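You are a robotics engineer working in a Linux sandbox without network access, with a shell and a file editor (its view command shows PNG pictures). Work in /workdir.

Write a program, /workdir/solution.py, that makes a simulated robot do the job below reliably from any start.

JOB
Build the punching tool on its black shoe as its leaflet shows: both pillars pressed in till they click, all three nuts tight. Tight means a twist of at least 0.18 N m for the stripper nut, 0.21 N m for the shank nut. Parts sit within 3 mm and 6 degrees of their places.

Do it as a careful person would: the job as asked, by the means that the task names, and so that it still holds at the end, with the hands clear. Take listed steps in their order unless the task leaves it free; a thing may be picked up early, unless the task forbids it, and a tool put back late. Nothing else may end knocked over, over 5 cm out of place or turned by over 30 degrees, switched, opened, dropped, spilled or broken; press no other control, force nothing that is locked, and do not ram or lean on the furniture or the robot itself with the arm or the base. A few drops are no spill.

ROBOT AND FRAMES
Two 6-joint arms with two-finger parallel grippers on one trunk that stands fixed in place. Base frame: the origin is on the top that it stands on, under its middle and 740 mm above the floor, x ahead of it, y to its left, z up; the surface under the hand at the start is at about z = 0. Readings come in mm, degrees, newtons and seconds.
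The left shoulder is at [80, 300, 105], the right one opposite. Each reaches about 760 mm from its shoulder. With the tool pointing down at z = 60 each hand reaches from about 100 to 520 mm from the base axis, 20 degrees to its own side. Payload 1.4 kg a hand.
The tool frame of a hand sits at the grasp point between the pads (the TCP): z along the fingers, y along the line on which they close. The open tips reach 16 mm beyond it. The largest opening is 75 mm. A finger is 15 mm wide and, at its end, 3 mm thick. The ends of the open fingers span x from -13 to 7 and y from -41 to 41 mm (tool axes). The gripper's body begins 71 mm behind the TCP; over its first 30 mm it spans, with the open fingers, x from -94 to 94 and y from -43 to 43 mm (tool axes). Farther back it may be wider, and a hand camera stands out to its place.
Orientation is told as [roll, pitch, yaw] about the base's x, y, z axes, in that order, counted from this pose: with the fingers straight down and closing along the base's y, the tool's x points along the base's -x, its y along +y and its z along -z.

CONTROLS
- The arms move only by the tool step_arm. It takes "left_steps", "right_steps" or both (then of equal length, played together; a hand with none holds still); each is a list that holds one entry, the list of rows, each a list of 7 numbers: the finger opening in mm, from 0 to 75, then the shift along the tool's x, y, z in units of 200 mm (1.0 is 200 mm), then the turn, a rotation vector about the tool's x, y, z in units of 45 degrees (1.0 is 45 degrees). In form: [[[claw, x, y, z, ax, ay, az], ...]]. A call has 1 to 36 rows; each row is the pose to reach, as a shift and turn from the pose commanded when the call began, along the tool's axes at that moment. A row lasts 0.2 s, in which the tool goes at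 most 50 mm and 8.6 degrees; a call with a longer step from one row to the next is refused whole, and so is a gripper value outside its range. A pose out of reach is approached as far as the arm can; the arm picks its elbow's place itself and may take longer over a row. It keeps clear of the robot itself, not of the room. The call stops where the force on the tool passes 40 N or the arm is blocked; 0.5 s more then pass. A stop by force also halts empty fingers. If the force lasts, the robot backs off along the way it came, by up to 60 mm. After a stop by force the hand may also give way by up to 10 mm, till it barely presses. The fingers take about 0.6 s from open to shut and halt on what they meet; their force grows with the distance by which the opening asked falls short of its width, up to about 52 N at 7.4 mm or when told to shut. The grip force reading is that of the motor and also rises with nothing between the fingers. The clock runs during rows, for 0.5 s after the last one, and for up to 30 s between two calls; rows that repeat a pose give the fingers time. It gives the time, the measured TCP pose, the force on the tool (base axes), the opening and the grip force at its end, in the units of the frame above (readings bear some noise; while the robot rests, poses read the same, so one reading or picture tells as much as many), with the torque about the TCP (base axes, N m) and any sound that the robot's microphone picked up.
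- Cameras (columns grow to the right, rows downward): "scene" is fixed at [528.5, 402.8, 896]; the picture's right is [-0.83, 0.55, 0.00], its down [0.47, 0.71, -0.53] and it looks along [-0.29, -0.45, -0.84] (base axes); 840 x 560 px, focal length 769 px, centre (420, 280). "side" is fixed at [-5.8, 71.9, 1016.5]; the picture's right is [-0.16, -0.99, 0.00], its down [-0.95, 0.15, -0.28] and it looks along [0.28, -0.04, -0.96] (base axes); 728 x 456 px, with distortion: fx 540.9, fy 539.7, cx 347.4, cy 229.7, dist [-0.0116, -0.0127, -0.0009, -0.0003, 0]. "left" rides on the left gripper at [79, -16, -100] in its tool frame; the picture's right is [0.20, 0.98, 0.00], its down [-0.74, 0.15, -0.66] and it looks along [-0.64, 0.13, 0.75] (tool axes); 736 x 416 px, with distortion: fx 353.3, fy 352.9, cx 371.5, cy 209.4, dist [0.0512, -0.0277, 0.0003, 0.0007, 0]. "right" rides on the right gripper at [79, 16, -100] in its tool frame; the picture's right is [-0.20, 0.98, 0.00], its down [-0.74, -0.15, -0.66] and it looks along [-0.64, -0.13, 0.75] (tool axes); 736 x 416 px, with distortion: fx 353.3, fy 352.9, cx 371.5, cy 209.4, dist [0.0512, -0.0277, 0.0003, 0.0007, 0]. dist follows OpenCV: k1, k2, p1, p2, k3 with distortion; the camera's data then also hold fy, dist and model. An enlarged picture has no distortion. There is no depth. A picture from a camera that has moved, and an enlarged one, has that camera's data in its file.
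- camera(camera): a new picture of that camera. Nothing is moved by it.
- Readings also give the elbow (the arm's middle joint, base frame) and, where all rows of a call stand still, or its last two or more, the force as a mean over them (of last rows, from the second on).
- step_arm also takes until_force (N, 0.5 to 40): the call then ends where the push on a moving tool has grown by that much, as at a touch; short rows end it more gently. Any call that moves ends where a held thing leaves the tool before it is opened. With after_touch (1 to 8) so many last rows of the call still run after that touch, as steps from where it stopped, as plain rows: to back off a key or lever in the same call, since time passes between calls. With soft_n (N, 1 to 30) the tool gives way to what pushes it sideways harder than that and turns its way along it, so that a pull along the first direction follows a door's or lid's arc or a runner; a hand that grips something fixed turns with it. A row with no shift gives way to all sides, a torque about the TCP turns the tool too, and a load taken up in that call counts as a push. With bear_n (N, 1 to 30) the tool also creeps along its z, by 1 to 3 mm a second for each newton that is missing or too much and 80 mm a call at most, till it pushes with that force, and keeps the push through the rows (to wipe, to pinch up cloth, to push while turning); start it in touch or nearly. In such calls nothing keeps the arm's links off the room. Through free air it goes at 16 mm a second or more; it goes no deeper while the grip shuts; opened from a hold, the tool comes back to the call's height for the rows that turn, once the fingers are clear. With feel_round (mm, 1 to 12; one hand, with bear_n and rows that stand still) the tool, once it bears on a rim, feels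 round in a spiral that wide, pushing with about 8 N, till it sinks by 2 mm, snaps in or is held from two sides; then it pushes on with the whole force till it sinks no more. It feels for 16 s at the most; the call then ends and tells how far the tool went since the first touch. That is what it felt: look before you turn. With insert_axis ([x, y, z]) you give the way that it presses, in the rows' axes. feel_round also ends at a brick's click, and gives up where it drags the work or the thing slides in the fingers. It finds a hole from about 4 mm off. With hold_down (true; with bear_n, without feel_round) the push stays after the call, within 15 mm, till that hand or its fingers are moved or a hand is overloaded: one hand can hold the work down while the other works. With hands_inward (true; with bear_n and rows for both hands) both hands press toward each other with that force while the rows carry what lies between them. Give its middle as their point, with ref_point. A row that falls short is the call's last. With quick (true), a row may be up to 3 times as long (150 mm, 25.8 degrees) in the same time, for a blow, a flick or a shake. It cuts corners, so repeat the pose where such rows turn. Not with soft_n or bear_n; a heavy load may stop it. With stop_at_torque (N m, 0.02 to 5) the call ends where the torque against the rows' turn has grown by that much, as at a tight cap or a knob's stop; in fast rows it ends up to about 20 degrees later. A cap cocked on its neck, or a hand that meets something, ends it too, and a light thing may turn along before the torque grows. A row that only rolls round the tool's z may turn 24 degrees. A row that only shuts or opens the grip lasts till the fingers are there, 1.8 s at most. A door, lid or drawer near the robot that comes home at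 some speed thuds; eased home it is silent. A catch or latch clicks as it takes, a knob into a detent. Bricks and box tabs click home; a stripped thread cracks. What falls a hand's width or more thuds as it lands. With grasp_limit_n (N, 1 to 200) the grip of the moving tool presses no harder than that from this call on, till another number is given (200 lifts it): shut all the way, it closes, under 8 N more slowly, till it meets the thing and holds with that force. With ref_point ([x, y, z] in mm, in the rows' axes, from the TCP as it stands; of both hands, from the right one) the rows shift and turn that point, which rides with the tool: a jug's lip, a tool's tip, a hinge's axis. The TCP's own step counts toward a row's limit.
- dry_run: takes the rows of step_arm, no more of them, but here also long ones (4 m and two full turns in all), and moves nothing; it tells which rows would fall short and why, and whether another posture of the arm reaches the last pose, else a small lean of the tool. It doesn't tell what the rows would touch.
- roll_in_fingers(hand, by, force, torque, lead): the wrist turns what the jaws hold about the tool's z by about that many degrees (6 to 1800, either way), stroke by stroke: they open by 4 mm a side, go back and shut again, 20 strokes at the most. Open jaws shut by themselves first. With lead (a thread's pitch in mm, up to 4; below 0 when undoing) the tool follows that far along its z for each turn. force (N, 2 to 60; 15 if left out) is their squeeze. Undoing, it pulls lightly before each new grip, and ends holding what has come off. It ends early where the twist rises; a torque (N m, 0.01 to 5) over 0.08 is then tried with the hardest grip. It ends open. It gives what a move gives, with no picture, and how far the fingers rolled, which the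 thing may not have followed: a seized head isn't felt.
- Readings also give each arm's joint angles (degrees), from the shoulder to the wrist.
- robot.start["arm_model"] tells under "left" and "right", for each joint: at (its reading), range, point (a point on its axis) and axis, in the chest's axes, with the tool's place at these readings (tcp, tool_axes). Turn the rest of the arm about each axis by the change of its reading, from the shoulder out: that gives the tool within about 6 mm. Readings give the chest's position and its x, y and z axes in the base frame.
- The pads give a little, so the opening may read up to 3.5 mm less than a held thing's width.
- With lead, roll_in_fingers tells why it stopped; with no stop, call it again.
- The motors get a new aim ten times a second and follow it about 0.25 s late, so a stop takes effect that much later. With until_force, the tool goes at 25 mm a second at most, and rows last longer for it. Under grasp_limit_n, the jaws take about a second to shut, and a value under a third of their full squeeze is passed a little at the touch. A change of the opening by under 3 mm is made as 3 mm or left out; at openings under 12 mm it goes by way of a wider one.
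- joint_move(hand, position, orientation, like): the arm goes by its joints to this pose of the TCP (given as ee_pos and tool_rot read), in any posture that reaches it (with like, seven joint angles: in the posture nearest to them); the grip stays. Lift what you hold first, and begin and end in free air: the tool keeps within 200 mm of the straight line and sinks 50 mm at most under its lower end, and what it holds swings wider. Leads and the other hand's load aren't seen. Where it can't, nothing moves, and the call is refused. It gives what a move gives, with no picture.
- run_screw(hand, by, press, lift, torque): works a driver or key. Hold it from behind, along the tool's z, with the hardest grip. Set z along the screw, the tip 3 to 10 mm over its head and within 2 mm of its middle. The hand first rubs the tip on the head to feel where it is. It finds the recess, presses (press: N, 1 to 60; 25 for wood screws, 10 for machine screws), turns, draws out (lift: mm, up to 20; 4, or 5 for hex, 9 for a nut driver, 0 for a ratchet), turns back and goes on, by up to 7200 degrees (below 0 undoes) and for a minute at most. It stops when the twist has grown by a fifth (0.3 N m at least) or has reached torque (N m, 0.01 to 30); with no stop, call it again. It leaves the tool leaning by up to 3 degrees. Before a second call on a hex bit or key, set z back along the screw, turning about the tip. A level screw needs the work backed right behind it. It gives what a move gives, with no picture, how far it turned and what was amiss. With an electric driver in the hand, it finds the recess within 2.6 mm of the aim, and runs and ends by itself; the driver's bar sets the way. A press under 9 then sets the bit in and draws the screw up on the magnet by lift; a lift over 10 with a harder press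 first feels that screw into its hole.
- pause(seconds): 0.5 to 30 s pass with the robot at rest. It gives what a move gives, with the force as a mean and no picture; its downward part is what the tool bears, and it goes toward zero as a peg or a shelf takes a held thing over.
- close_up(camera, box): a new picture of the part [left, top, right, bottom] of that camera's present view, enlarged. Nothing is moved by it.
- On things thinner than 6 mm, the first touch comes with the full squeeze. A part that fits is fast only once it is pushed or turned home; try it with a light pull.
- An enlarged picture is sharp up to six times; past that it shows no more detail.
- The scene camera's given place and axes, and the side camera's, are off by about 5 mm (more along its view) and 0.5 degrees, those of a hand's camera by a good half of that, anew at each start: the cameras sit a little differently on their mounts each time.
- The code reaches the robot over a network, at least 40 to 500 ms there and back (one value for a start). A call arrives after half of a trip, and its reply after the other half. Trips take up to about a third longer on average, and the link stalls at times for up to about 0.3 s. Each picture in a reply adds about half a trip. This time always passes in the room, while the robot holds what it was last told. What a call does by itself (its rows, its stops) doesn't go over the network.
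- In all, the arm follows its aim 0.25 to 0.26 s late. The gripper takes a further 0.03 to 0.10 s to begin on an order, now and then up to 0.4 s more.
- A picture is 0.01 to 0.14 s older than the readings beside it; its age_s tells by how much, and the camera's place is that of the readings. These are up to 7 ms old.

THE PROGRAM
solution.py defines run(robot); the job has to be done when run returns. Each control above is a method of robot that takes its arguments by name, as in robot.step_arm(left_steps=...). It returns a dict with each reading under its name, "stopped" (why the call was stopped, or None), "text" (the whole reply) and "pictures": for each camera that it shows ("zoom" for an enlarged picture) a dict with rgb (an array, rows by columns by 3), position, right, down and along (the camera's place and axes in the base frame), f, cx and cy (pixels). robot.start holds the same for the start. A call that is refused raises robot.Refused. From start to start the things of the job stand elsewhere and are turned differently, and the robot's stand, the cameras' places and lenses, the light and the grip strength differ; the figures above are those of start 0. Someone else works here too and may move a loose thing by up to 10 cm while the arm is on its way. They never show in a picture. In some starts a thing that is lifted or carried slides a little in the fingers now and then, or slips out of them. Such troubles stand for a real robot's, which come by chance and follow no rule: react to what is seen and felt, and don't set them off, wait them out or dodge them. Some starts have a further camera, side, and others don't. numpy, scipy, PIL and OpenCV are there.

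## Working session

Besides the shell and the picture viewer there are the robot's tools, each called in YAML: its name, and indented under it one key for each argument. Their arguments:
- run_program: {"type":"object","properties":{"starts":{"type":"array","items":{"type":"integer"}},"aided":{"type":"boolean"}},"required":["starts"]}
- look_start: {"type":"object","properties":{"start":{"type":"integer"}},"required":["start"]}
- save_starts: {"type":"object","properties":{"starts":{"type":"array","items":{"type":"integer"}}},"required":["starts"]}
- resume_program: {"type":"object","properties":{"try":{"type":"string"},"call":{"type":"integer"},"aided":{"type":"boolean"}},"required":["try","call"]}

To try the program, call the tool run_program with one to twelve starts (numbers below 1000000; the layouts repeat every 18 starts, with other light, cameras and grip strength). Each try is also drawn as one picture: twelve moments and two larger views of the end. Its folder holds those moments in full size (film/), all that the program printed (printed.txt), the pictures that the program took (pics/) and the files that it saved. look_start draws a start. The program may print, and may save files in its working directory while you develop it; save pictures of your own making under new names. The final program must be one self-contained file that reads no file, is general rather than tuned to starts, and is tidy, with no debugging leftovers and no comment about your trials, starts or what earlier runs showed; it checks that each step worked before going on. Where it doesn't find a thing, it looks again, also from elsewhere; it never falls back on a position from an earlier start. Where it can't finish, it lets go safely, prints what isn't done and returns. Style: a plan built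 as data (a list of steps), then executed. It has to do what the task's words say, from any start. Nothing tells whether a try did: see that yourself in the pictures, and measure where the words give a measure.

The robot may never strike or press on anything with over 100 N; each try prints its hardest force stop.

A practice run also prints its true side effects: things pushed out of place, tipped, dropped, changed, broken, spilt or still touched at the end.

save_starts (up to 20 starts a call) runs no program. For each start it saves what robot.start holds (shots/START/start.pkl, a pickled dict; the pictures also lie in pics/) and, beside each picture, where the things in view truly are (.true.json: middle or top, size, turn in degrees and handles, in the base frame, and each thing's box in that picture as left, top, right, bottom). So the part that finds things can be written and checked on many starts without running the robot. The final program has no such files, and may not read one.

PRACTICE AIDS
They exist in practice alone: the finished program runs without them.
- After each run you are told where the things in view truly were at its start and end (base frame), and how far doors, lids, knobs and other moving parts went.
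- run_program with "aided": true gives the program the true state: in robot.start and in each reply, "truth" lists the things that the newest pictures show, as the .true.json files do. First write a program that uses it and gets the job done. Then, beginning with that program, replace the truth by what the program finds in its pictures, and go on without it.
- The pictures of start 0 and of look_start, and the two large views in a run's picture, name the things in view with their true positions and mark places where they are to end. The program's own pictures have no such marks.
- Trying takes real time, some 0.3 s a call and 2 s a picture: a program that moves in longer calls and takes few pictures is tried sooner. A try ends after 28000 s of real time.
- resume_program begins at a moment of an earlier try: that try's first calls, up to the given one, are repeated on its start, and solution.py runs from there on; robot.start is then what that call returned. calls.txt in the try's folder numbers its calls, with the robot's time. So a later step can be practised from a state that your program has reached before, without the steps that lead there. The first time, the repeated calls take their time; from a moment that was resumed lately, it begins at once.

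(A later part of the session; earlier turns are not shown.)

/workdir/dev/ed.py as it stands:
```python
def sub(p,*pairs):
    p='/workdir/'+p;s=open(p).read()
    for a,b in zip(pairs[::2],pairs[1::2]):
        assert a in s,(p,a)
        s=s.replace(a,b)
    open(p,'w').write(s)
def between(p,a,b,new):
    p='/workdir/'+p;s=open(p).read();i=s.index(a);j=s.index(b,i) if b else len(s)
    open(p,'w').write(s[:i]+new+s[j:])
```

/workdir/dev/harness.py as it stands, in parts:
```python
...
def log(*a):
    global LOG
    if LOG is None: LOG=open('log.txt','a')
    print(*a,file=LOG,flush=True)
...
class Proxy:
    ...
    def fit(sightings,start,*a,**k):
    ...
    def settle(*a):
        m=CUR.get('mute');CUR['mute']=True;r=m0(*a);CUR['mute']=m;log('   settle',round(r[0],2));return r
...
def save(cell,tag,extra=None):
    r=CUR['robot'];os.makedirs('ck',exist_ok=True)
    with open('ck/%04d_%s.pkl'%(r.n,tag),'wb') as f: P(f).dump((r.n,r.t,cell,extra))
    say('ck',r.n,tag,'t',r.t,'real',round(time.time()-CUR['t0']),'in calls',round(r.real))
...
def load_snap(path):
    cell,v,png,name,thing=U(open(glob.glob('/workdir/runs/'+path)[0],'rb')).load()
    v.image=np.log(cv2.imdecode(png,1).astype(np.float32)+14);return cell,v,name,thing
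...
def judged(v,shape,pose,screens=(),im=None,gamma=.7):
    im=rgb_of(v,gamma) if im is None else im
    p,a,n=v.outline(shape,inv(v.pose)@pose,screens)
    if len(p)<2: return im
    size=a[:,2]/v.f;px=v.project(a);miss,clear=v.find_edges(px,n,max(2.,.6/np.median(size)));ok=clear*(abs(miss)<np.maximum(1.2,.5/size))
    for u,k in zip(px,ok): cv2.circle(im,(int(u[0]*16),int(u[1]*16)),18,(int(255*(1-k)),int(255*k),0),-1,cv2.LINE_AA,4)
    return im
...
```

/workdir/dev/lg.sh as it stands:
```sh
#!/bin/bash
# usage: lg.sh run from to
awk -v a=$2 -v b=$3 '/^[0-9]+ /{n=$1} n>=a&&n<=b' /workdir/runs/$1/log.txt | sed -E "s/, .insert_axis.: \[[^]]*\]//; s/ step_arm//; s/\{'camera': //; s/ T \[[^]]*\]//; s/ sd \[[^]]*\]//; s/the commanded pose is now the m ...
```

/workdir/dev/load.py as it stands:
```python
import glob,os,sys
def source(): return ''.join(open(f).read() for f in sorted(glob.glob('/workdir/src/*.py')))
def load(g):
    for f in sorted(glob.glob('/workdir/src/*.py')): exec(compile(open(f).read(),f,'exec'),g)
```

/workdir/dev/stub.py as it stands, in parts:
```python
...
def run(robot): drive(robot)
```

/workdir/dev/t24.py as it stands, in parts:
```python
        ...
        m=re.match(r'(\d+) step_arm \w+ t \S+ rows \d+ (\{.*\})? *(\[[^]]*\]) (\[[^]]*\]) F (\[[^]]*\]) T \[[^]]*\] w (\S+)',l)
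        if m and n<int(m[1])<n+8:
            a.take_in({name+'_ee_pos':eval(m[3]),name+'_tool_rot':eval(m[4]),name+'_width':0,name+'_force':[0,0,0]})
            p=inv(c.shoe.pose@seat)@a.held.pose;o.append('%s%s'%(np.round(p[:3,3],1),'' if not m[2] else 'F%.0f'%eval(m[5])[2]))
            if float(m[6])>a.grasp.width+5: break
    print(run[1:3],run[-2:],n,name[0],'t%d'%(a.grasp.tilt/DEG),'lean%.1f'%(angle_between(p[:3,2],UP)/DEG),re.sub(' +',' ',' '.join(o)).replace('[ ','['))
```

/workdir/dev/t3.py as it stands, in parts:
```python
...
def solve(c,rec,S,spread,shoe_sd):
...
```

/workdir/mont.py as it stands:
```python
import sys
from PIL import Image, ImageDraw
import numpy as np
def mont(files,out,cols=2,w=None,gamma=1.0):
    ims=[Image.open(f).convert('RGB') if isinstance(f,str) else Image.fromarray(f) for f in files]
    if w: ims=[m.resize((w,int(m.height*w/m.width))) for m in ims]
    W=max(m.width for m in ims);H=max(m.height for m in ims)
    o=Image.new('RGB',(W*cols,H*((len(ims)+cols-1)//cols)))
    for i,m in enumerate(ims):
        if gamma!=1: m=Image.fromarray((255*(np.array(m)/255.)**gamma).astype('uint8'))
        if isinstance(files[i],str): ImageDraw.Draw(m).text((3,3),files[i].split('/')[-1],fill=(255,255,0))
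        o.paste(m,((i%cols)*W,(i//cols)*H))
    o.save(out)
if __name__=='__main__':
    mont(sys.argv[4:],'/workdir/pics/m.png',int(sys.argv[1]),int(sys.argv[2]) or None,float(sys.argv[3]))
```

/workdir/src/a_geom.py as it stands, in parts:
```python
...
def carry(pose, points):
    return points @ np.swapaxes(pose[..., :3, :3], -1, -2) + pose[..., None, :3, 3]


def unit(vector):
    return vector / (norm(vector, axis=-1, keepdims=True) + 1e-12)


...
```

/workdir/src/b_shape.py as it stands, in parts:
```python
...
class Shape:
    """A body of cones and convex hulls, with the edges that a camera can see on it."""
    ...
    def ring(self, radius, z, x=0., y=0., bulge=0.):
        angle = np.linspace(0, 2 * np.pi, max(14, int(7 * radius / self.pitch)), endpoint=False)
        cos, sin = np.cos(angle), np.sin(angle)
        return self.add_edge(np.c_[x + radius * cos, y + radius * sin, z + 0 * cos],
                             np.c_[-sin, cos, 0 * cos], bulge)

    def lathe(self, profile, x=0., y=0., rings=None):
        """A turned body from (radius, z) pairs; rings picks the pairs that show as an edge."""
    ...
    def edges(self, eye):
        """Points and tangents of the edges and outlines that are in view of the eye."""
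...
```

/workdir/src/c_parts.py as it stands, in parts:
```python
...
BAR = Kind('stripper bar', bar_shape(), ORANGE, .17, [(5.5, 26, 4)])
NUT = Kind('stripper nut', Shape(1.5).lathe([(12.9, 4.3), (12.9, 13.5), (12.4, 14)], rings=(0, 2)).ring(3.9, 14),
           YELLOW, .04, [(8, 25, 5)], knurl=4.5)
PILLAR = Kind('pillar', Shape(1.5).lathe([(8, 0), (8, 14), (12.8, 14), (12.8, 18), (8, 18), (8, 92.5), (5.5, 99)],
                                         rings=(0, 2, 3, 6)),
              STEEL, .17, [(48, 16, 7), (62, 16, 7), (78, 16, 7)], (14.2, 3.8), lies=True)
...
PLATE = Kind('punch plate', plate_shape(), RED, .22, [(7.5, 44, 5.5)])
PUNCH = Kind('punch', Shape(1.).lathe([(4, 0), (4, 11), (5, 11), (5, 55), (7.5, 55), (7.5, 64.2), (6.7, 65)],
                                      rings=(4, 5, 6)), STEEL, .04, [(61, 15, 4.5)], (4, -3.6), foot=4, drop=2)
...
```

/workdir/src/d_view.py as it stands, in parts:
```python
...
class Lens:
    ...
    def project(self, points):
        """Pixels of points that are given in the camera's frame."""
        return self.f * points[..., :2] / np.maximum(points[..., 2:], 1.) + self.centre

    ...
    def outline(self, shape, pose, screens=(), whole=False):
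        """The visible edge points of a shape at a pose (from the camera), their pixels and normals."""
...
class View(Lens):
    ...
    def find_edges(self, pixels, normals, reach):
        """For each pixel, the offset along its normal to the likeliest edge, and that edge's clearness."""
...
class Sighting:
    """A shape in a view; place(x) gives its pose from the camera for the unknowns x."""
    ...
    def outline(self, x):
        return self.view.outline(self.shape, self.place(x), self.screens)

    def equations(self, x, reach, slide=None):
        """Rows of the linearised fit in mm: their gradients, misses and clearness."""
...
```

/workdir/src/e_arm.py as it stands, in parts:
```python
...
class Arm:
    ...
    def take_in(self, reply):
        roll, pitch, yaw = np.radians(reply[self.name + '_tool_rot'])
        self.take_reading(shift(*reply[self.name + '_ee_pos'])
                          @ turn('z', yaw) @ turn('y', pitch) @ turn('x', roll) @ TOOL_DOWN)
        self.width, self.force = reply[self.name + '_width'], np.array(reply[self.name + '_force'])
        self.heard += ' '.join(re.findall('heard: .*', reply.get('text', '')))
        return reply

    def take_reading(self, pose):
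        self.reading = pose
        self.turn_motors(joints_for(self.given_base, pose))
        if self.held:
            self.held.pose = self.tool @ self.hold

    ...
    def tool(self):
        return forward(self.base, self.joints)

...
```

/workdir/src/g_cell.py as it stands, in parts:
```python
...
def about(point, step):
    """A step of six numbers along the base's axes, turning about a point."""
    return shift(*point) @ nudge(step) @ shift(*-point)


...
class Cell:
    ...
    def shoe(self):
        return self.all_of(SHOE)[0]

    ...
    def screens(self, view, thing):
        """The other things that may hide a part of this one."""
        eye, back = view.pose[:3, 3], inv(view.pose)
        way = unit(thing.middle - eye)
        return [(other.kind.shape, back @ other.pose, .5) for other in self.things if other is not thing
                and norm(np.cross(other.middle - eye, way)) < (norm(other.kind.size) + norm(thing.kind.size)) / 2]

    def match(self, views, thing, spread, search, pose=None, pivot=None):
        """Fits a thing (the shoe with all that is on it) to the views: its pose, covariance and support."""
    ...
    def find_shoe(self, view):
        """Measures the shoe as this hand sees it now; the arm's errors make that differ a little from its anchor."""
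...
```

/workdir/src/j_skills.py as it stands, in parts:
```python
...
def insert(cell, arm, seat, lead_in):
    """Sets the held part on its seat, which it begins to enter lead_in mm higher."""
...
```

```bash
cd /workdir; export OMP_NUM_THREADS=1; sed -i 's/n<int(m\[1\])<n+8/n<int(m[1])<n+12/; s/            if float(m\[6\])>a.grasp.width+5: break/            if float(m[6])>a.grasp.width+5 or (not m[2] and o[:-1] and "F" in o[-2]): break/' dev/t24.py; python dev/t24.py 'stripper nut' '034_*'; python dev/t24.py 'pillar' '034_*'
```

```text
34 37 295 r t14 lean0.2 [0.2 0.1 8.4] [0.2 -0.1 -0.8]F5 [1.5 0.2 -1.1]
34 37 380 r t14 lean0.6 [0.5 -1.4 7.1] [-0.3 -1.3 7.2] [-0.3 1.2 8.7] [0.7 0.7 7.4] [-0.1 1. -2.3]F6 [-1.1 0.4 -4.9]
34 38 260 r t14 lean0.7 [0.7 0.3 9.3] [-0.2 1.3 -3. ]F5 [0.2 0.5 -3.1]
34 38 342 r t14 lean0.3 [0. -0.8 8.6] [-1. 0. -3.5]F4 [-1.1 0.1 -3.6]
34 39 217 l t14 lean0.3 [0.4 0.1 8.3] [0.2 0.5 -0.7]F5 [0.2 0.6 -0.4]
34 39 300 r t14 lean0.5 [0.6 0.2 10. ] [-0.6 -0.5 -1.9]F4 [0.7 -0.2 -1.8]
34 42 212 r t14 lean0.1 [-1.3 0.3 8.1] [-1.1 -0.1 7.6] [-0.2 0.9 7.7] [-0.2 0.5 3.4]F5 [-0.2 0.7 3.5]F0 [-0.1 1.8 19.5]
34 42 227 r t14 lean0.3 [-0.2 -0.3 7.9] [-0.3 -0.2 3.3]F6 [-0.3 0.1 3.4]F-1 [-0.4 1. 19.6]
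34 42 238 r t14 lean1.1 [0.1 -0.2 7.8] [0.8 -3.3 4.9]F4 [0.9 -3.4 5.2]F1 [1.3 -3.3 20.4]
34 42 280 r t14 lean0.2 [-0.1 -0.4 8.7] [-0.5 -0.2 3.7]F6 [-0.5 -0.1 3.8]F0 [-0.3 0.3 19.7]
34 42 291 r t14 lean0.2 [-0.3 0. 8.1] [-0.3 -0.4 3.5]F6 [-0.5 -0.2 3.6]F0 [-0.5 0.7 20. ]
34 42 302 r t14 lean0.9 [0.1 -0.2 8.4] [0.1 -3.1 5.7]F5 [-0.2 -3.2 6. ]F-0 [-0.3 -2.8 20.5]
34 42 344 r t14 lean0.8 [-0.4 0.5 8.3] [0.8 -2.9 5.7]F3 [0.5 -3.1 5.8]F0 [0.3 -2.2 19.2]
34 42 355 r t14 lean0.4 [-1.1 1.4 7.8] [0.1 0.3 7.3] [-0.1 0.3 0.5]F5 [-1.2 0.6 -2. ]
34 42 438 r t7 lean0.2 [-0.7 -0.5 7.4] [0.6 0.3 -1.7]F6 [0.2 0.7 -3.4]
34 37 474 r t67 lean0.9 [1. 1.3 16.4] [1. 0.3 16.8] [-0.1 0.1 16.3] [-0.9 1.7 -1.1]F3 [-0.9 2.3 -4.5]
34 37 521 l t67 lean3.0 [-0.6 -0.1 18.7] [5.2 -5.6 14.5]F3 [5.8 -5.9 15. ]F-0 [5. -5.3 27.2]
34 37 532 l t67 lean0.6 [0.3 0.1 17.9] [0.3 -1.9 11.9]F3 [0.1 -1. 11.2]F-1 [-1.1 -0.5 28.9]
34 37 543 l t67 lean0.8 [-0.5 0.6 16.2] [0.4 -2.2 12.8]F2 [-0. -1.9 13.3]F-0 [-0.2 -1.9 28.4]
34 37 585 r t67 lean1.5 [7.4 1.7 25.4] [4.7 1.4 22.4] [2.4 1.2 20.4] [4.4 1.6 17.5] [-6.3 0.5 13.7] [-5. 1.8 13.2]F4
34 37 604 r t67 lean1.3 [-0.4 0.2 17.7] [1.2 2. 11.8]F5 [1.3 2. 12.4]F0 [-0. 2.1 27.7]
34 37 615 r t67 lean2.7 [0.2 0.2 16.4] [0.3 0.5 5.9]F2 [1.3 2.1 2.4]F3 [4.6 2.5 1.3]
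034_start38/snaps/0427_insert.pkl the shoe is not where it was
34 38 467 l t75 lean1.0 [0. 0.1 17.1] [-0.6 -0.5 12.6]F5 [-0.1 -0.3 12.7]F-1 [-1. -3.8 28.2]
34 38 478 l t75 lean0.8 [-0.5 -0.7 16.8] [-0.4 0.2 10.3]F4 [0.8 -2. 1.2]F6 [-1.9 -4.9 2.2]
034_start38/snaps/0517_insert.pkl the shoe is not where it was
034_start38/snaps/0554_insert.pkl the shoe is not where it was
034_start38/snaps/0594_insert.pkl the shoe is not where it was
034_start38/snaps/0631_insert.pkl the shoe is not where it was
034_start38/snaps/0668_insert.pkl the shoe is not where it was
34 39 407 r t67 lean1.2 [0.6 0.2 16.1] [2.1 -0.7 -0.8]F3 [2. -2.5 -1.6]
34 39 509 r t67 lean2.4 [0.3 0.9 16.3] [3.9 3.3 13.4]F1 [4. 3.5 13.4]F0 [3.8 3.8 28.7]
34 39 520 r t67 lean1.9 [-0.2 0.1 19.7] [4. 3.4 13.4]F2 [3.8 3.4 13.5]F-0 [4.1 2.6 29.7]
34 39 531 r t67 lean2.1 [0.5 0.6 18.2] [3. 3.2 13.4]F2 [3. 3.2 13.4]F1 [3.4 3.5 28.1]
34 39 573 r t67 lean1.6 [3.2 0.7 23.1] [1.8 0.8 22.3] [1.6 1.8 22.4] [1.3 2.3 22.3] [1.3 2.1 22.2] [1.2 2.6 22.1]F4
34 39 592 r t67 lean3.1 [-0.1 0.9 22.6] [0.9 5.3 21.9]F5 [1.3 5.2 22.2]F0 [0.5 3.4 27.8]
34 39 603 r t67 lean1.8 [-0.8 1.5 23. ] [0.6 2.5 22.3] [0.7 2.1 22.2] [1.1 2.5 22.3] [1.1 2.4 22.2] [0.7 3.3 22.1]F2
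34 42 538 r t67 lean1.2 [0.5 -1.1 20.8] [-0.2 -1.3 21. ] [-0.9 -1.7 20.7] [-0.8 -1.7 20.6] [-0.9 -1.6 20.6] [-1.1 -1.8 20.4]F4
34 42 557 r t67 lean1.3 [-0.4 -0.4 19.7] [-2.1 -2.1 19. ]F4 [-1.7 -1.8 19.2]F-1 [1. -2.9 28.9]
34 42 568 r t67 lean3.0 [-0.5 -0.1 18.3] [-1.8 -1. 6.9]F4 [-2.9 -2.2 6.7]F5 [-4.2 -3.6 6.3]F7 [-3.2 -3.9 7.2]F0 [-0.9 -4.3 29.5]
```

```bash
cd /workdir; R=runs/034_start42/fits; python mont.py 3 640 1 $R/0212.jpg $R/0227.jpg $R/0238.jpg $R/0355.jpg $R/0538.jpg $R/0568.jpg; dev/lg.sh 034_start42 222 242 200 | grep -v "^   fit .*sup \[([0-9.]*, [0-9]*), "
```

```text
223 right t 285.0 rows 3  [307.4, -197.3, 87.7] [4.4, 15.0, 139.4] F [-1.2, -0.2, -1.4] w 24.4 55.7  
224 close_up 'right', 'box': [152, 0, 715, 318]}
   fit [-0.17 -1.28 -0.11] [0.   0.01 0.  ] sup [(0.85, 78)]
   fit [ 0.4  -0.89 -0.73] [ 0.04 -3.91  0.05] sup [(0.85, 82)]
226 right t 286.8 rows 2  [309.5, -196.9, 82.1] [4.3, 15.0, 139.0] F [-0.5, 0.1, 0.4] w 24.4 55.3  
227 close_up 'right', 'box': [152, 0, 728, 326]}
   fit [-0.22 -1.34 -0.08] [-0.01 -0.   -0.01] sup [(0.81, 78)]
   fit [ 0.19 -0.86 -0.47] [ 0.03 -6.23  0.03] sup [(0.74, 79)]
229 right t 288.6 rows 2  [308.5, -197.2, 75.8] [4.4, 15.2, 139.4] F [0.2, -0.4, 0.8] w 24.4 55.7  
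230 right t 290.8 rows 8 {'bear_n': 4, 'grasp_limit_n': 200} [308.2, -197.5, 71.2] [4.1, 15.2, 139.3] F [-1.1, -0.1, 5.5] w 24.4 55.2  
231 joint_move right t 291.7 rows 0  [307.8, -197.4, 71.3] [4.1, 15.1, 139.3] F [-0.3, 0.2, -0.4] w 24.4 55.1  
232 right t 292.6 rows 1 {'grasp_limit_n': 200} [307.9, -197.3, 71.3] [4.1, 15.2, 139.3] F [-0.4, 0.2, -0.6] w 24.4 55.4  
234 right t 294.0 rows 3  [307.7, -198.0, 87.5] [4.0, 15.2, 139.2] F [-0.8, 1.0, -1.4] w 24.4 55.4  
235 close_up 'right', 'box': [152, 0, 717, 319]}
   fit [-0.3  -1.36 -0.15] [-0.01 -0.06 -0.01] sup [(0.82, 77)]
   fit [ 0.71 -1.05 -1.33] [ 0.01 -7.2   0.01] sup [(0.78, 78)]
237 right t 295.6 rows 1  [307.2, -198.0, 84.0] [3.3, 16.6, 139.3] F [1.9, 1.6, 0.3] w 24.4 55.8  
238 close_up 'right', 'box': [146, 0, 725, 327]}
   fit [-0.37 -1.33 -0.08] [-0.01 -0.04 -0.01] sup [(0.8, 77)]
   fit [ 0.68 -0.85 -1.26] [ 0.03 -6.96  0.03] sup [(0.77, 79)]
240 right t 297.4 rows 2  [309.0, -197.6, 75.9] [4.3, 15.5, 139.1] F [-0.6, 0.5, 0.6] w 24.4 55.2  
241 right t 299.6 rows 8 {'bear_n': 4, 'grasp_limit_n': 200} [311.7, -196.7, 72.8] [3.7, 16.0, 139.0] F [0.2, 0.4, 4.4] w 24.4 55.2  
242 joint_move right t 300.5 rows 0  [311.0, -195.8, 73.3] [3.7, 16.0, 139.2] F [-0.5, -1.6, -0.8] w 24.4 56.0  
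```

View /workdir/pics/m.png

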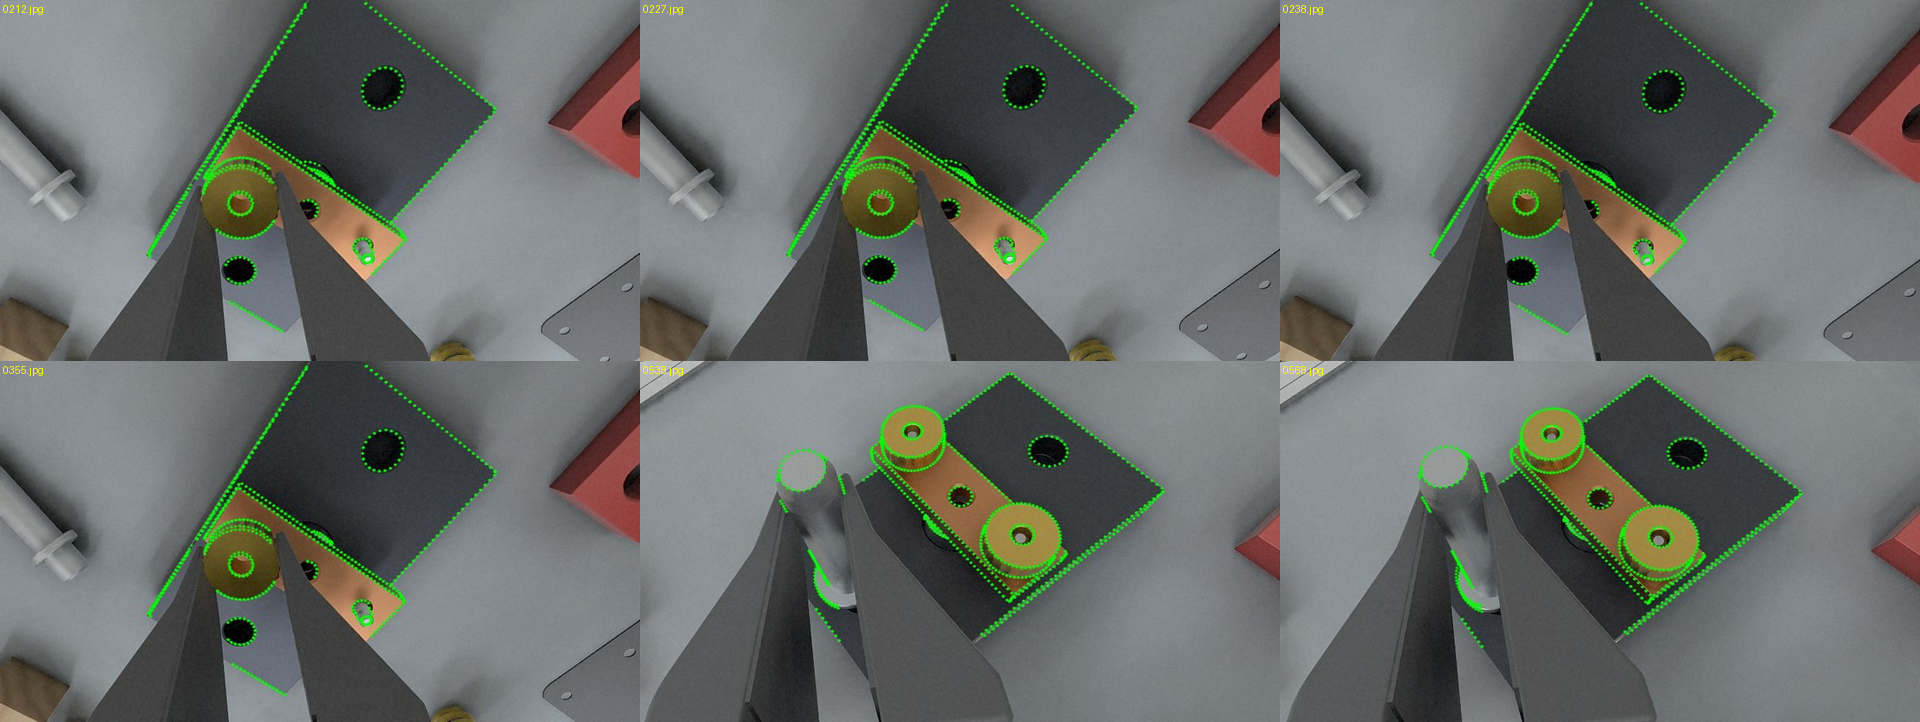

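```bash
cd /workdir; grep -l feel_round runs/*/log.txt | head -3; dev/lg.sh 034_start42 518 545 170; echo; dev/lg.sh 034_start39 436 450 170
```

```text
518 joint_move right t 709.8 rows 0  [361.5, -395.5, 17.7] [3.1, -2.2, 91.2] F [-0.7, 0.3, -0.1] w 25.2 0.1  
520 right t 711.8 rows 6  [361.3, -397.7, 67.1] [3.4, -2.2, 91.1] F [-0.1, 0.4, -0.9] w 25.2 0.0  
521 close_up 'right', 'box': [120, 0, 595, 269]}
   settle 0.81
LOOK pillar [ 370.   -390.11   10.92] [-1.77 -0.12  0.05] True False
LEG pillar right tilt 68 cost 5.5 seat 1s
522 right t 714.5 rows 1  [360.9, -398.1, 68.9] [3.2, -2.2, 91.1] F [-0.3, 0.3, -0.3] w 36.1 0.1  
524 right t 721.1 rows 28  [359.7, -347.7, 62.4] [-4.1, -28.0, -86.5] F [-1.7, -0.6, -0.4] w 36.1 0.0  
525 close_up 'right', 'box': [204, 35, 545, 228]}
   settle 0.81
LOOK pillar [ 368.23 -390.23   10.96] [ 0.29 -0.36  0.24] True False
527 right t 723.9 rows 6  [359.6, -362.2, 16.5] [-4.1, -28.2, -86.8] F [-0.1, 2.0, 6.1] w 36.1 0.1  
528 right t 725.0 rows 1 {'grasp_limit_n': 200} [359.3, -362.0, 16.7] [-4.3, -28.2, -86.7] F [-0.7, 0.1, 2.5] w 15.1 56.1  
530 right t 726.5 rows 3  [359.5, -362.3, 56.6] [-4.6, -28.2, -86.5] F [-1.1, -0.3, -2.7] w 15.1 55.4  
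531 close_up 'right', 'box': [233, 118, 523, 282]}
   fit [-0.04 -0.43 -0.09] [0.02 0.1  0.16] sup [(0.86, 93)]
   fit [ 3.2   0.36 -4.03] [0.04 1.83 0.3 ] sup [(0.96, 96)]
533 right t 735.0 rows 36  [276.8, -128.9, 124.0] [10.6, 69.9, 163.6] F [-0.5, 4.0, -1.6] w 15.1 56.1  
535 close_up 'right', 'box': [241, 90, 714, 357]}
   fit [-0.56  0.27 -0.  ] [-0.12  0.18 -1.03] sup [(0.61, 93)]
   fit [ 3.79  0.7  -3.65] [-0.01  3.88 -0.05] sup [(0.9, 98)]
   fit [ 0.1   1.2  -0.14] [0.27 0.63 0.31] sup [(0.9, 186), (0.74, 161), (0.73, 117), (0.69, 119), (0.78, 28)]
   fit [-0.    0.01  0.01] [0.   0.02 0.01] sup [(0.9, 186), (0.74, 161), (0.73, 117), (0.68, 119), (0.77, 28)]
537 right t 737.4 rows 3  [280.4, -131.4, 114.5] [7.8, 66.0, 160.8] F [-1.0, 0.6, -2.0] w 15.1 56.6  
538 close_up 'right', 'box': [234, 70, 729, 349]}
   fit [ 0.    0.02 -0.1 ] [-0.   -0.04 -0.01] sup [(0.86, 98)]
   fit [ 0.28  0.11 -0.52] [-0.   -0.03 -0.03] sup [(0.87, 98)]
   fit [ 0.1   0.33 -0.5 ] [0.27 0.64 0.05] sup [(0.85, 176), (0.7, 160), (0.75, 117), (0.64, 119), (0.76, 19)]
   fit [-0.  0.  0.] [0.   0.02 0.  ] sup [(0.85, 176), (0.7, 160), (0.76, 117), (0.64, 119), (0.76, 19)]
540 right t 739.3 rows 2  [280.7, -132.2, 111.5] [8.8, 65.9, 161.5] F [-2.2, 1.9, 1.4] w 15.1 56.1  
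542 right t 740.5 rows 2  [279.8, -131.5, 111.7] [9.3, 66.3, 162.3] F [0.0, -0.7, 2.7] w 15.1 56.2  
544 right t 741.6 rows 1  [280.7, -132.1, 111.3] [10.7, 66.5, 163.7] F [-0.7, -1.0, 1.8] w 15.1 55.8  

436 left t 779.4 rows 9  [332.4, 194.5, 69.6] [-0.2, -4.4, -20.7] F [-0.4, 0.1, 0.4] w 29.2 0.0  
437 close_up 'left', 'box': [161, 39, 561, 265]}
   settle 0.72
LOOK pillar [370.93 187.55  10.55] [-0.46 -0.84  0.23] True False
438 close_up 'left', 'box': [141, 0, 438, 168]}
   settle 0.82
LOOK spring [310.17 173.9   21.94] [-0.76 -1.04 -0.11] True False
439 close_up 'left', 'box': [7, 76, 347, 268]}
   settle 0.76
LOOK rack [360.52  95.58  17.25] [ 0.35  0.45 -0.01] True False
440 left t 783.2 rows 1  [332.5, 194.5, 69.7] [-0.1, -4.4, -20.6] F [-1.2, -0.3, 0.4] w 24.2 0.0  
442 left t 785.7 rows 6  [331.5, 195.5, 18.2] [0.4, -3.9, -20.6] F [1.5, -0.6, 2.6] w 24.0 0.1  
443 left t 787.0 rows 1 {'grasp_limit_n': 200} [331.2, 195.2, 17.7] [0.2, -3.6, -20.6] F [-0.9, 0.3, 2.5] w 15.2 55.1  
445 left t 788.9 rows 3  [332.2, 195.5, 57.5] [0.1, -3.2, -20.5] F [-0.9, -0.3, -1.9] w 15.2 55.0  
446 close_up 'left', 'box': [156, 112, 548, 334]}
   fit [ 0.19 -0.   -0.15] [-0.    0.06  0.26] sup [(0.92, 86)]
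   fit [ 2.03 -0.41 -2.51] [0.   1.42 0.19] sup [(0.94, 87)]
448 left t 792.9 rows 10  [217.3, 70.2, 104.7] [-8.3, -4.8, -1.3] F [0.8, 0.1, -0.2] w 0.0 42.0 stopped in row 8 (left hand): the held thing left the tool;  stopped in ro
>> ! 10 448 the pillar has slipped out of the fingers mount/set_down/attempt/bring_over
449 joint_move left t 794.0 rows 0  [217.3, 70.2, 104.7] [-8.3, -4.8, -1.3] F [-0.1, -0.1, 0.3] w 0.0 41.8  
450 joint_move right t 795.1 rows 0  [201.5, -354.4, 211.2] [-2.1, -36.4, -16.4] F [-0.6, 0.3, -0.2] w 0.0 41.0  
```

```bash
cd /workdir; export OMP_NUM_THREADS=1; cat > dev/t26.py <<'EOF'
# collects successful insertions: (run, kind, cell at take, take view, cell, view, seat, seated readings)
from harness import *
def insertions(pats):
  for pat in pats:
    fs=sorted(glob.glob('/workdir/runs/'+pat+'/snaps/*_insert.pkl')+glob.glob('/workdir/runs/'+pat+'/snaps/*_take.pkl'));take=None
    for f in fs:
        f=f[len('/workdir/runs/'):];run=f.split('/')[0];n=int(f.split('/')[-1][:4])
        if 'take' in f: take=f;continue
        R=[];done=False
        for l in open('/workdir/runs/'+run+'/log.txt'):
            m=re.match(r'(\d+) (\w+) ',l)
            if not m or int(m[1])<=n: continue
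            if m[2]=='close_up': break
            if m[2]=='joint_move': done=R and R[-1][3]>R[0][3]+5;break
            m=re.match(r'(\d+) step_arm \w+ t \S+ rows \d+ (\{.*\})? *(\[[^]]*\]) (\[[^]]*\]) F (\[[^]]*\]) T \[[^]]*\] w (\S+)',l)
            if m: R.append((eval(m[3]),eval(m[4]),'bear' in (m[2] or ''),float(m[6])))
        if done: yield f,take,[r for r in R if r[2]][-1]
def foot(c,a,r):
    seats=[s for st in PLAN if st.action is mount and st.arguments[0] is a.held.kind for s in st.arguments[1]]
    seat=min(seats,key=lambda s:norm((c.shoe.pose@s)[:2,3]-a.held.pose[:2,3]));m=a.motors,a.slack,a.reading;eye=a.eye[:3,3]
    a.take_in({a.name+'_ee_pos':r[0],a.name+'_tool_rot':r[1],a.name+'_width':a.width,a.name+'_force':[0,0,0]})
    d=a.held.pose[:3,3]-(c.shoe.pose@seat)[:3,3];w=unit((a.held.middle-a.eye[:3,3])*[1,1,0])
    a.take_reading(m[2]);a.slack=m[1]
    return np.array([d@w,d@np.cross(UP,w),d[2]])
if __name__=='__main__':
  T=collections.defaultdict(list)
  for f,take,r in insertions(sys.argv[1:]):
    c,v,name,_=load_snap(f);a=c.arms[name=='right'];a.gripped=load_snap(take)[0].arms[name=='right'].gripped
    thing,hold=a.held,a.gripped;middle=hold[:3,:3]@thing.kind.middle+hold[:3,3];o=[]
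    try: c.find_shoe(v)
    except Trouble: continue
    for sp in ([2,1,.7,.008,.008,.015],[8,3,8,.008,.015,.015],[8,3,8,.008,.15,.015]):
        s=Sighting(v,thing.kind.shape,(),lambda x:inv(a.mount)@about(middle,x)@hold);x,C=fit([s],np.zeros(6),sp,6,WIDE)
        a.hold=about(middle,x)@hold;thing.pose=a.tool@a.hold;o.append(np.r_[foot(c,a,r),s.support])
    T[thing.kind.name].append((f[1:3]+f[9:11],np.array(o)))
  pickle.dump(dict(T),open('/tmp/seated.pkl','wb'))
  for k,L in T.items():
    X=np.array([l[1] for l in L]);print(k,len(L),' | '.join('%s+-%s'%(X[:,j].mean(0).round(1)[:3],X[:,j].std(0).round(1)[:3]) for j in range(3)))
  for n,o in T['pillar']: print(n,' | '.join(str(u.round(2)) for u in o))
EOF
python dev/t26.py '027_*' '029_*' '030_*' '034_*'
```

```text
die 15 [ 0.2 -0.1 -0.1]+-[0.8 0.5 0.6] | [ 0.3 -0.1 -0.1]+-[0.6 0.4 0.8] | [ 0.4 -0.1 -0.1]+-[0.5 0.4 0.8]
stripper bar 12 [-0.1  0.1  0.2]+-[0.8 0.5 0.8] | [0.  0.1 0. ]+-[0.7 0.4 0.4] | [ 0.1  0.1 -0. ]+-[0.7 0.5 0.4]
stripper nut 24 [ 0.1 -0.2 -1.6]+-[1.2 0.5 1.6] | [ 0.2 -0.2 -1.9]+-[1.3 0.5 1.5] | [ 0.5 -0.  -1.3]+-[1.3 0.5 1.8]
pillar 12 [ 1.8 -0.1 -0.3]+-[1.8 1.  1.9] | [ 0.3 -0.1  2. ]+-[1.4 1.1 2.2] | [-0.4 -0.2  5.3]+-[2.  1.4 3.5]
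spring 8 [-0.4 -0.1  0.7]+-[1.1 0.6 2.5] | [-0.5 -0.1  1.8]+-[1.1 0.5 2.3] | [-0.5 -0.1  1.9]+-[1.1 0.5 2.3]
punch plate 4 [ 0.7  0.9 -2.7]+-[0.7 0.3 1.6] | [ 0.5  1.  -2.6]+-[0.6 0.3 1.6] | [ 0.5  0.9 -2.6]+-[0.7 0.3 1.6]
punch 4 [0.6 2.3 2.7]+-[0.9 1.8 2.5] | [1.1 2.5 2.8]+-[1.2 1.8 2.3] | [5.7 1.2 0.9]+-[3.5 3.9 2. ]
shank nut 3 [-0.   0.1 -1.2]+-[0.5 0.9 0.5] | [ 0.1  0.1 -1.2]+-[0.4 0.8 0.5] | [ 0.2  0.2 -1. ]+-[0.4 0.8 0.5]
2718 [ 0.86 -0.55  0.2   0.7 ] | [-0.6  -0.93  4.04  0.78] | [-1.19 -1.15  6.4   0.76]
2718 [0.88 0.48 0.71 0.78] | [-0.28 -0.05  2.17  0.84] | [-0.47 -0.12  1.58  0.85]
2732 [ 5.88 -1.46 -5.3   0.44] | [ 2.92 -0.62 -2.57  0.55] | [ 3.98 -0.81 -4.74  0.52]
2732 [ 1.17  0.42 -1.32  0.69] | [-0.47  0.72  0.97  0.74] | [-1.54  0.98  5.7   0.75]
2734 [3.48 2.1  1.   0.76] | [1.46 2.64 6.3  0.87] | [1.67 2.66 7.46 0.89]
2734 [ 0.32 -0.94 -0.83  0.79] | [-0.14 -1.03  0.26  0.81] | [-1.86 -1.56  5.94  0.85]
2939 [ 1.66 -0.64 -0.89  0.66] | [-0.85 -0.98  2.38  0.75] | [-1.61 -1.28  7.67  0.84]
2942 [2.76 0.37 0.92 0.83] | [2.25 0.46 2.45 0.87] | [1.86 0.6  4.07 0.9 ]
3437 [ 1.94  0.04 -1.1   0.76] | [ 0.93 -0.08  0.45  0.72] | [-1.08 -0.64  6.76  0.8 ]
3437 [ 1.88 -1.61  2.42  0.85] | [ 0.89 -1.79  4.13  0.86] | [-0.68 -2.23  9.41  0.86]
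3438 [-1.93  0.97  1.22  0.85] | [-2.63  1.08  2.57  0.92] | [-3.9   1.5   6.26  0.95]
3439 [ 2.22  0.01 -0.87  0.76] | [ 0.34 -0.2   1.4   0.74] | [-0.41 -0.75  6.57  0.85]
```

```bash
cd /workdir; export OMP_NUM_THREADS=1; cat > /tmp/t.py <<'EOF'
import sys;sys.path.insert(0,'/workdir/dev')
from harness import *
ims=[]
for f in ('034_start42/snaps/0531*','034_start39/snaps/0446*','034_start42/snaps/0525*'):
    c,v,name,thing=load_snap(f);a=c.arms[name=='right']
    if a.held:
        hold=a.gripped;thing=a.held;middle=hold[:3,:3]@thing.kind.middle+hold[:3,3]
        s=Sighting(v,thing.kind.shape,(),lambda x:inv(a.mount)@about(middle,x)@hold);x,C=fit([s],np.zeros(6),[2,1,.7,.008,.008,.015],4);pose=v.pose@s.place(x)
    else: pose=c.settle(v,thing,12)[1]
    im=judged(v,PILLAR.shape,pose);p='/tmp/s%d.png'%len(ims);Image.fromarray(im).save(p);ims.append(p)
import subprocess
subprocess.run(['python','mont.py','2','900','1']+ims)
EOF
python /tmp/t.py; python - <<'EOF'
import json,glob
for f in glob.glob('/workdir/shots/[0-3]/pics/*scene.true.json'):
    print([(t['size'],t['foot_top_z']) for t in json.load(open(f))['things'] if 'pillar' in t['name']])
EOF
```

```text
[([26.0, 26.0, 99.0], [-5.0, 27.0]), ([26.0, 26.0, 99.0], [-5.0, 27.0])]
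[([26.0, 26.0, 99.0], [-5.0, 27.0]), ([26.0, 26.0, 99.0], [-5.0, 27.0])]
[([26.0, 26.0, 99.0], [-5.0, 27.0]), ([26.0, 26.0, 99.0], [-5.0, 27.0])]
[([26.0, 26.0, 99.0], [-9.0, 31.0]), ([26.0, 26.0, 99.0], [-5.0, 27.0])]
```

View /workdir/pics/m.png

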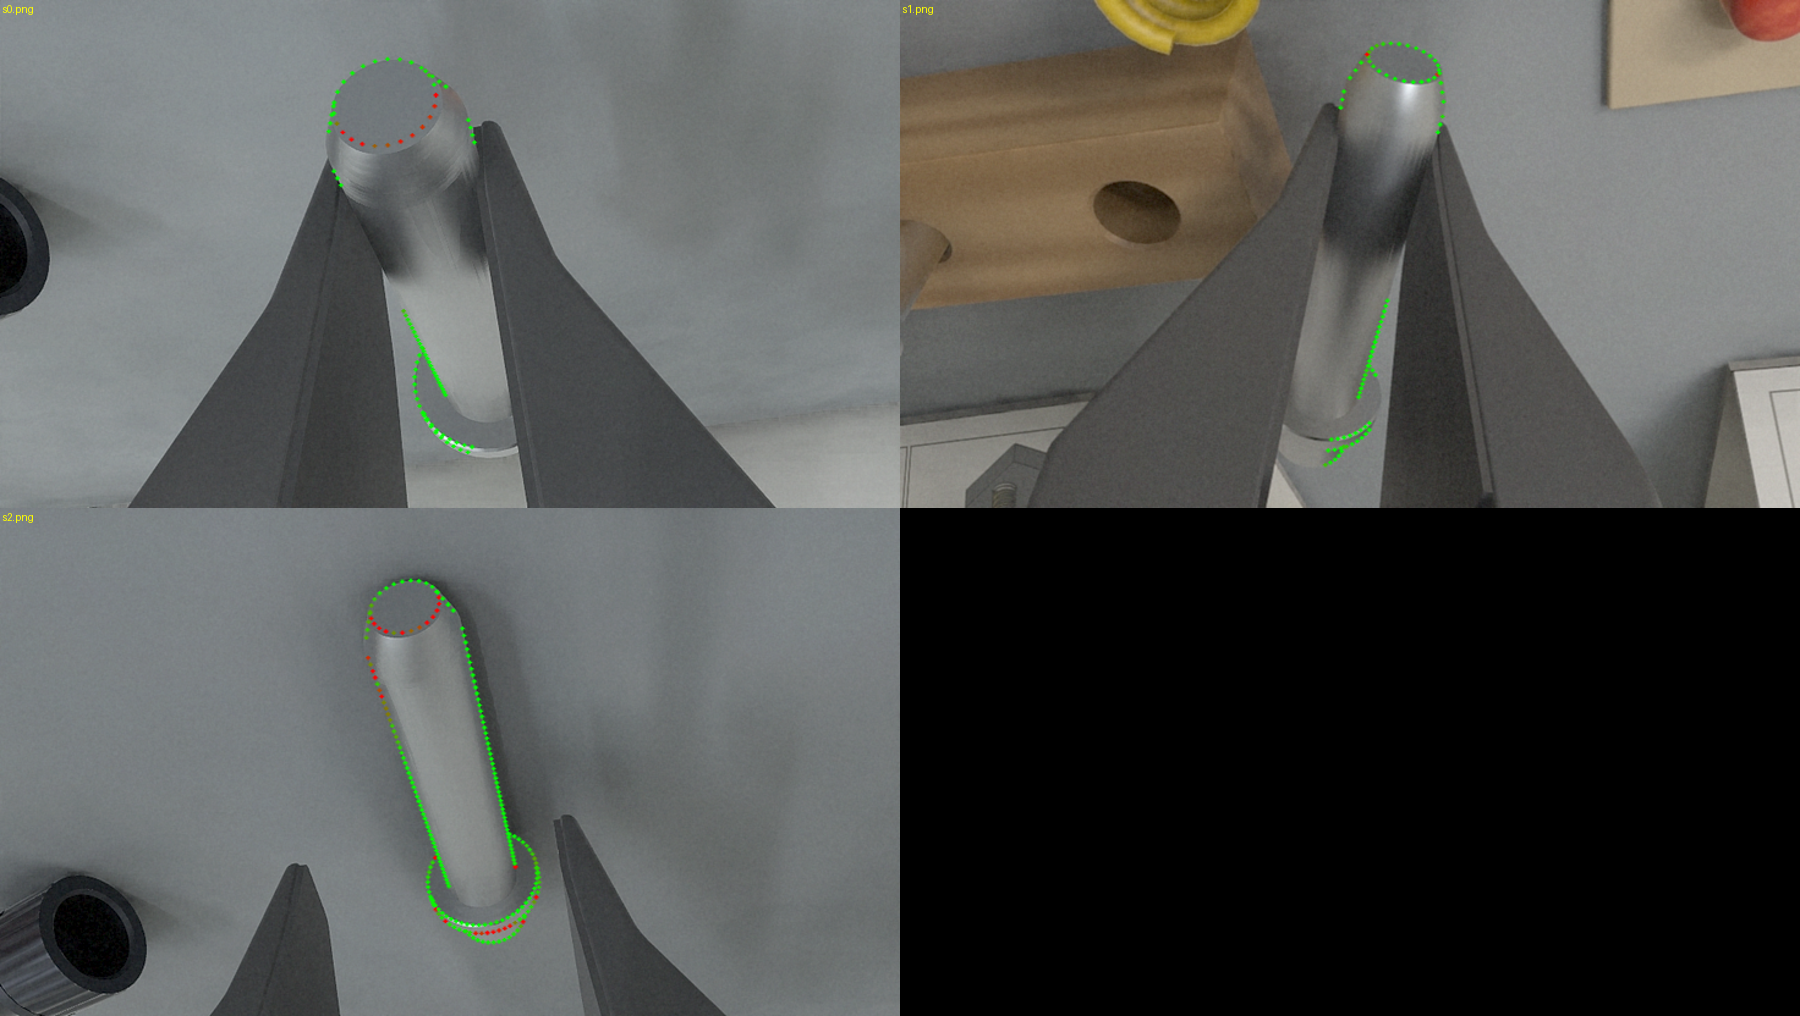

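```bash
cd /workdir; export OMP_NUM_THREADS=1; cat > dev/t27.py <<'EOF'
from harness import *
MODELS={'pillar':(PILLAR,lambda d:Shape(1.).lathe([(d[0],0),(d[0],d[1]),(d[2],d[1]),(d[2],d[3]),(d[4],d[3]),(d[4],d[5]),(d[6],99)],rings=(0,2,3,6)),[8,14,13,18,8,92.5,5.9]),
'nut':(NUT,lambda d:Shape(1.).lathe([(d[0],d[1]),(d[0],13.5),(d[2],14)],rings=(0,2)).ring(d[3],14),[12.9,4.3,12.4,3.9]),
'punch':(PUNCH,lambda d:Shape(1.).lathe([(4,0),(4,11),(d[0],11),(d[0],d[1]),(d[2],d[1]),(d[2],d[3]),(d[4],65)],rings=(4,5,6)),[5,55,7.5,64.2,6.7])}
kind,make,d=MODELS[sys.argv[1]];d=np.array(d,float);V=[]
for f in sorted(glob.glob('/workdir/runs/03[04]*/snaps/*_[lt]*.pkl')+glob.glob('/workdir/runs/027*/snaps/*_[lt]*.pkl')):
    c,v,name,thing=load_snap(f[14:]);a=c.arms[name=='right']
    if 'take' in f and a.held.kind is kind: V.append([v,inv(a.mount)@a.gripped,1,()])
    elif thing and thing.kind is kind and norm(thing.middle-v.pose[:3,3])<200:
        s,p,pr=c.settle(v,thing,6)
        if s>.6 and not pr: V.append([v,inv(v.pose)@p,0,c.screens(v,thing)])
print(len(V),sum(x[2] for x in V))
def res(sh,v,pose,scr,ref=None):
    p,a,n=v.outline(sh,pose,scr);size=a[:,2]/v.f;m,cl=v.find_edges(v.project(a),n,max(2,.7/np.median(size)));return p,a,n,m*size,cl
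for it in range(5):
    H=np.diag(1/np.full(len(d),.5)**2);g=np.zeros(len(d));sups=[];sh=make(d);shs=[make(d+e*.05) for e in np.eye(len(d))];sh_=[]
    for e in V:
        v,pose,held,scr=e;mid=pose[:3,:3]@kind.middle+pose[:3,3]
        s=Sighting(v,sh,scr,lambda x:about(mid,x)@pose);x,C=fit([s],np.zeros(6),[2,2,2,.015,.015,.015],0,(1.5,1,.8,.6));sups.append(s.support);sh_.append(x[2])
        J,miss,cl,noise=s.equations(x,.7);p,a,n=s.outline(x);px=v.project(a);size=a[:,2]/v.f;D=[]
        for s2 in shs:
            q=carry(s.place(x),s2.edges(inv(s.place(x))[:3,3])[0]);k=KDTree(q).query(a)[1];D.append((((v.project(q[k])-px)*n).sum(1)*size/.05).clip(-1.5,1.5))
        D=np.array(D).T;w=cl/(1+(miss/.25)**2)**2/.2**2*25/(25+len(miss))
        P=np.diag(1/np.array([2,2,2,.015,.015,.015])**2);A=inv(J.T@(w[:,None]*J)+P);B=D.T@(w[:,None]*J)
        H+=D.T@(w[:,None]*D)-B@A@B.T;g+=D.T@(w*miss)-B@A@(J.T@(w*miss)-P@x)
    print(d.round(2),'sup %.3f depth %.2f+-%.2f'%(np.mean(sups),np.mean(sh_),np.std(sh_)));d=d+np.linalg.solve(H,g)
print(np.sqrt(np.diag(inv(H))).round(2))
EOF
python dev/t27.py pillar > /tmp/o1 & (python dev/t27.py nut; python dev/t27.py punch) > /tmp/o2; wait; cat /tmp/o1 /tmp/o2
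```

```text
63 26
[ 8.  14.  13.  18.   8.  92.5  5.9] sup 0.826 depth -0.18+-0.56
[ 8.07 14.04 13.   17.98  8.07 92.96  5.99] sup 0.830 depth 0.32+-0.49
[ 8.1  14.05 12.97 17.99  8.09 93.41  6.01] sup 0.828 depth 0.46+-0.47
[ 8.12 14.05 12.95 18.01  8.1  93.65  6.01] sup 0.826 depth 0.50+-0.47
[ 8.12 14.04 12.93 18.04  8.1  93.72  6.01] sup 0.827 depth 0.51+-0.47
[0.04 0.06 0.03 0.06 0.01 0.15 0.02]
43 21
[12.9  4.3 12.4  3.9] sup 0.832 depth 0.37+-0.56
[12.86  4.41 12.37  3.89] sup 0.839 depth 0.09+-0.56
[12.85  4.49 12.37  3.88] sup 0.838 depth 0.05+-0.56
[12.85  4.55 12.37  3.88] sup 0.837 depth 0.04+-0.56
[12.85  4.58 12.37  3.88] sup 0.837 depth 0.03+-0.56
[0.05 0.19 0.03 0.02]
5 4
[ 5.  55.   7.5 64.2  6.7] sup 0.922 depth -0.76+-0.59
[ 5.05 55.04  7.57 64.04  6.77] sup 0.896 depth -0.09+-0.59
[ 5.06 55.06  7.58 63.99  6.78] sup 0.898 depth -0.03+-0.58
[ 5.06 55.07  7.58 63.98  6.78] sup 0.899 depth -0.02+-0.59
[ 5.06 55.08  7.58 63.97  6.78] sup 0.898 depth -0.01+-0.57
[0.12 0.29 0.06 0.2  0.06]
```

```bash
cd /workdir; export OMP_NUM_THREADS=1; cat > /tmp/e.py <<'EOF'
from ed import *
sub('src/c_parts.py','''[(8, 0), (8, 14), (12.8, 14), (12.8, 18), (8, 18), (8, 92.5), (5.5, 99)],
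                                         rings=(0, 2, 3, 6))''','''[(8, 0), (8, 14), (13, 14), (13, 18), (8.1, 18), (8.1, 93.5), (6, 99)],
                                         rings=(0, 2, 3, 4, 6))''',
'[(12.9, 4.3), (12.9, 13.5), (12.4, 14)]','[(12.85, 4.6), (12.85, 13.5), (12.4, 14)]',
'(7.5, 55), (7.5, 64.2), (6.7, 65)]','(7.55, 55), (7.55, 64), (6.8, 65)]')
EOF
cd dev; PYTHONPATH=. python /tmp/e.py; cd ..; python dev/t26.py '027_*' '029_*' '030_*' '034_*'
```

```text
die 15 [ 0.2 -0.1 -0.1]+-[0.8 0.5 0.6] | [ 0.3 -0.1 -0.1]+-[0.6 0.4 0.8] | [ 0.4 -0.1 -0.1]+-[0.5 0.4 0.8]
stripper bar 12 [-0.1  0.1  0.2]+-[0.8 0.5 0.8] | [0.  0.1 0. ]+-[0.7 0.4 0.4] | [ 0.1  0.1 -0. ]+-[0.7 0.5 0.4]
stripper nut 24 [-0.  -0.2 -1.5]+-[1.2 0.5 1.6] | [ 0.  -0.2 -1.5]+-[1.2 0.5 1.6] | [ 0.1 -0.1 -0.8]+-[1.2 0.5 1.7]
pillar 12 [ 1.8 -0.  -0.7]+-[1.7 1.1 1.7] | [ 1.4 -0.1  0. ]+-[1.4 1.1 1.1] | [ 1.4 -0.1  0.1]+-[1.4 1.1 1.3]
spring 8 [-0.5 -0.1  0.5]+-[1.1 0.6 2.6] | [-0.6 -0.1  1.5]+-[1.1 0.5 2.4] | [-0.6 -0.1  1.6]+-[1.1 0.5 2.4]
punch plate 4 [ 0.6  0.9 -2.6]+-[0.7 0.2 1.3] | [ 0.4  0.9 -2.4]+-[0.6 0.2 1.4] | [ 0.5  0.9 -2.5]+-[0.6 0.2 1.4]
punch 4 [0.6 2.4 2.2]+-[1.1 1.8 2.3] | [0.9 2.5 2.5]+-[1.1 1.8 2.3] | [5.8 0.8 2.3]+-[5.1 4.2 2.8]
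shank nut 3 [-0.   0.  -1.1]+-[0.2 0.5 0.4] | [ 0.1  0.  -1. ]+-[0.2 0.5 0.5] | [ 0.2  0.1 -0.8]+-[0.2 0.5 0.4]
2718 [ 1.09 -0.71 -0.23  0.82] | [ 1.13 -0.72 -0.09  0.82] | [ 1.09 -0.73  0.12  0.82]
2718 [0.9  0.16 0.08 0.94] | [0.6  0.05 0.04 0.94] | [ 0.25 -0.1  -0.06  0.94]
2732 [ 5.51 -0.59 -5.06  0.44] | [ 2.47 -0.49 -1.53  0.73] | [ 2.77 -0.59 -2.44  0.74]
2732 [ 1.08  0.57 -1.8   0.81] | [ 0.64  0.66 -0.86  0.79] | [ 0.71  0.66 -0.59  0.8 ]
2734 [3.68 2.4  0.86 0.91] | [3.79 2.38 0.54 0.9 ] | [3.79 2.38 0.54 0.9 ]
2734 [ 0.19 -1.15 -1.19  0.93] | [ 0.21 -1.18 -0.75  0.94] | [ 0.22 -1.21 -0.46  0.94]
2939 [ 1.58 -0.68 -1.05  0.78] | [ 0.88 -0.81  0.47  0.74] | [ 0.96 -0.83  0.62  0.75]
2942 [3.05 0.54 0.32 0.9 ] | [ 3.55  0.46 -0.6   0.92] | [ 3.54  0.47 -0.49  0.92]
3437 [ 1.84 -0.12 -1.5   0.85] | [ 1.28 -0.25 -0.05  0.86] | [ 1.23 -0.29  0.4   0.86]
3437 [ 1.88 -1.84  2.02  0.96] | [ 1.46 -1.93  3.1   0.95] | [ 1.44 -1.95  3.35  0.95]
3438 [-1.7   1.2   0.64  0.96] | [-1.59  1.18  0.49  0.96] | [-1.6   1.18  0.54  0.96]
3439 [ 2.08 -0.19 -1.27  0.86] | [ 1.85 -0.25 -0.25  0.88] | [ 1.95 -0.31  0.07  0.84]
```

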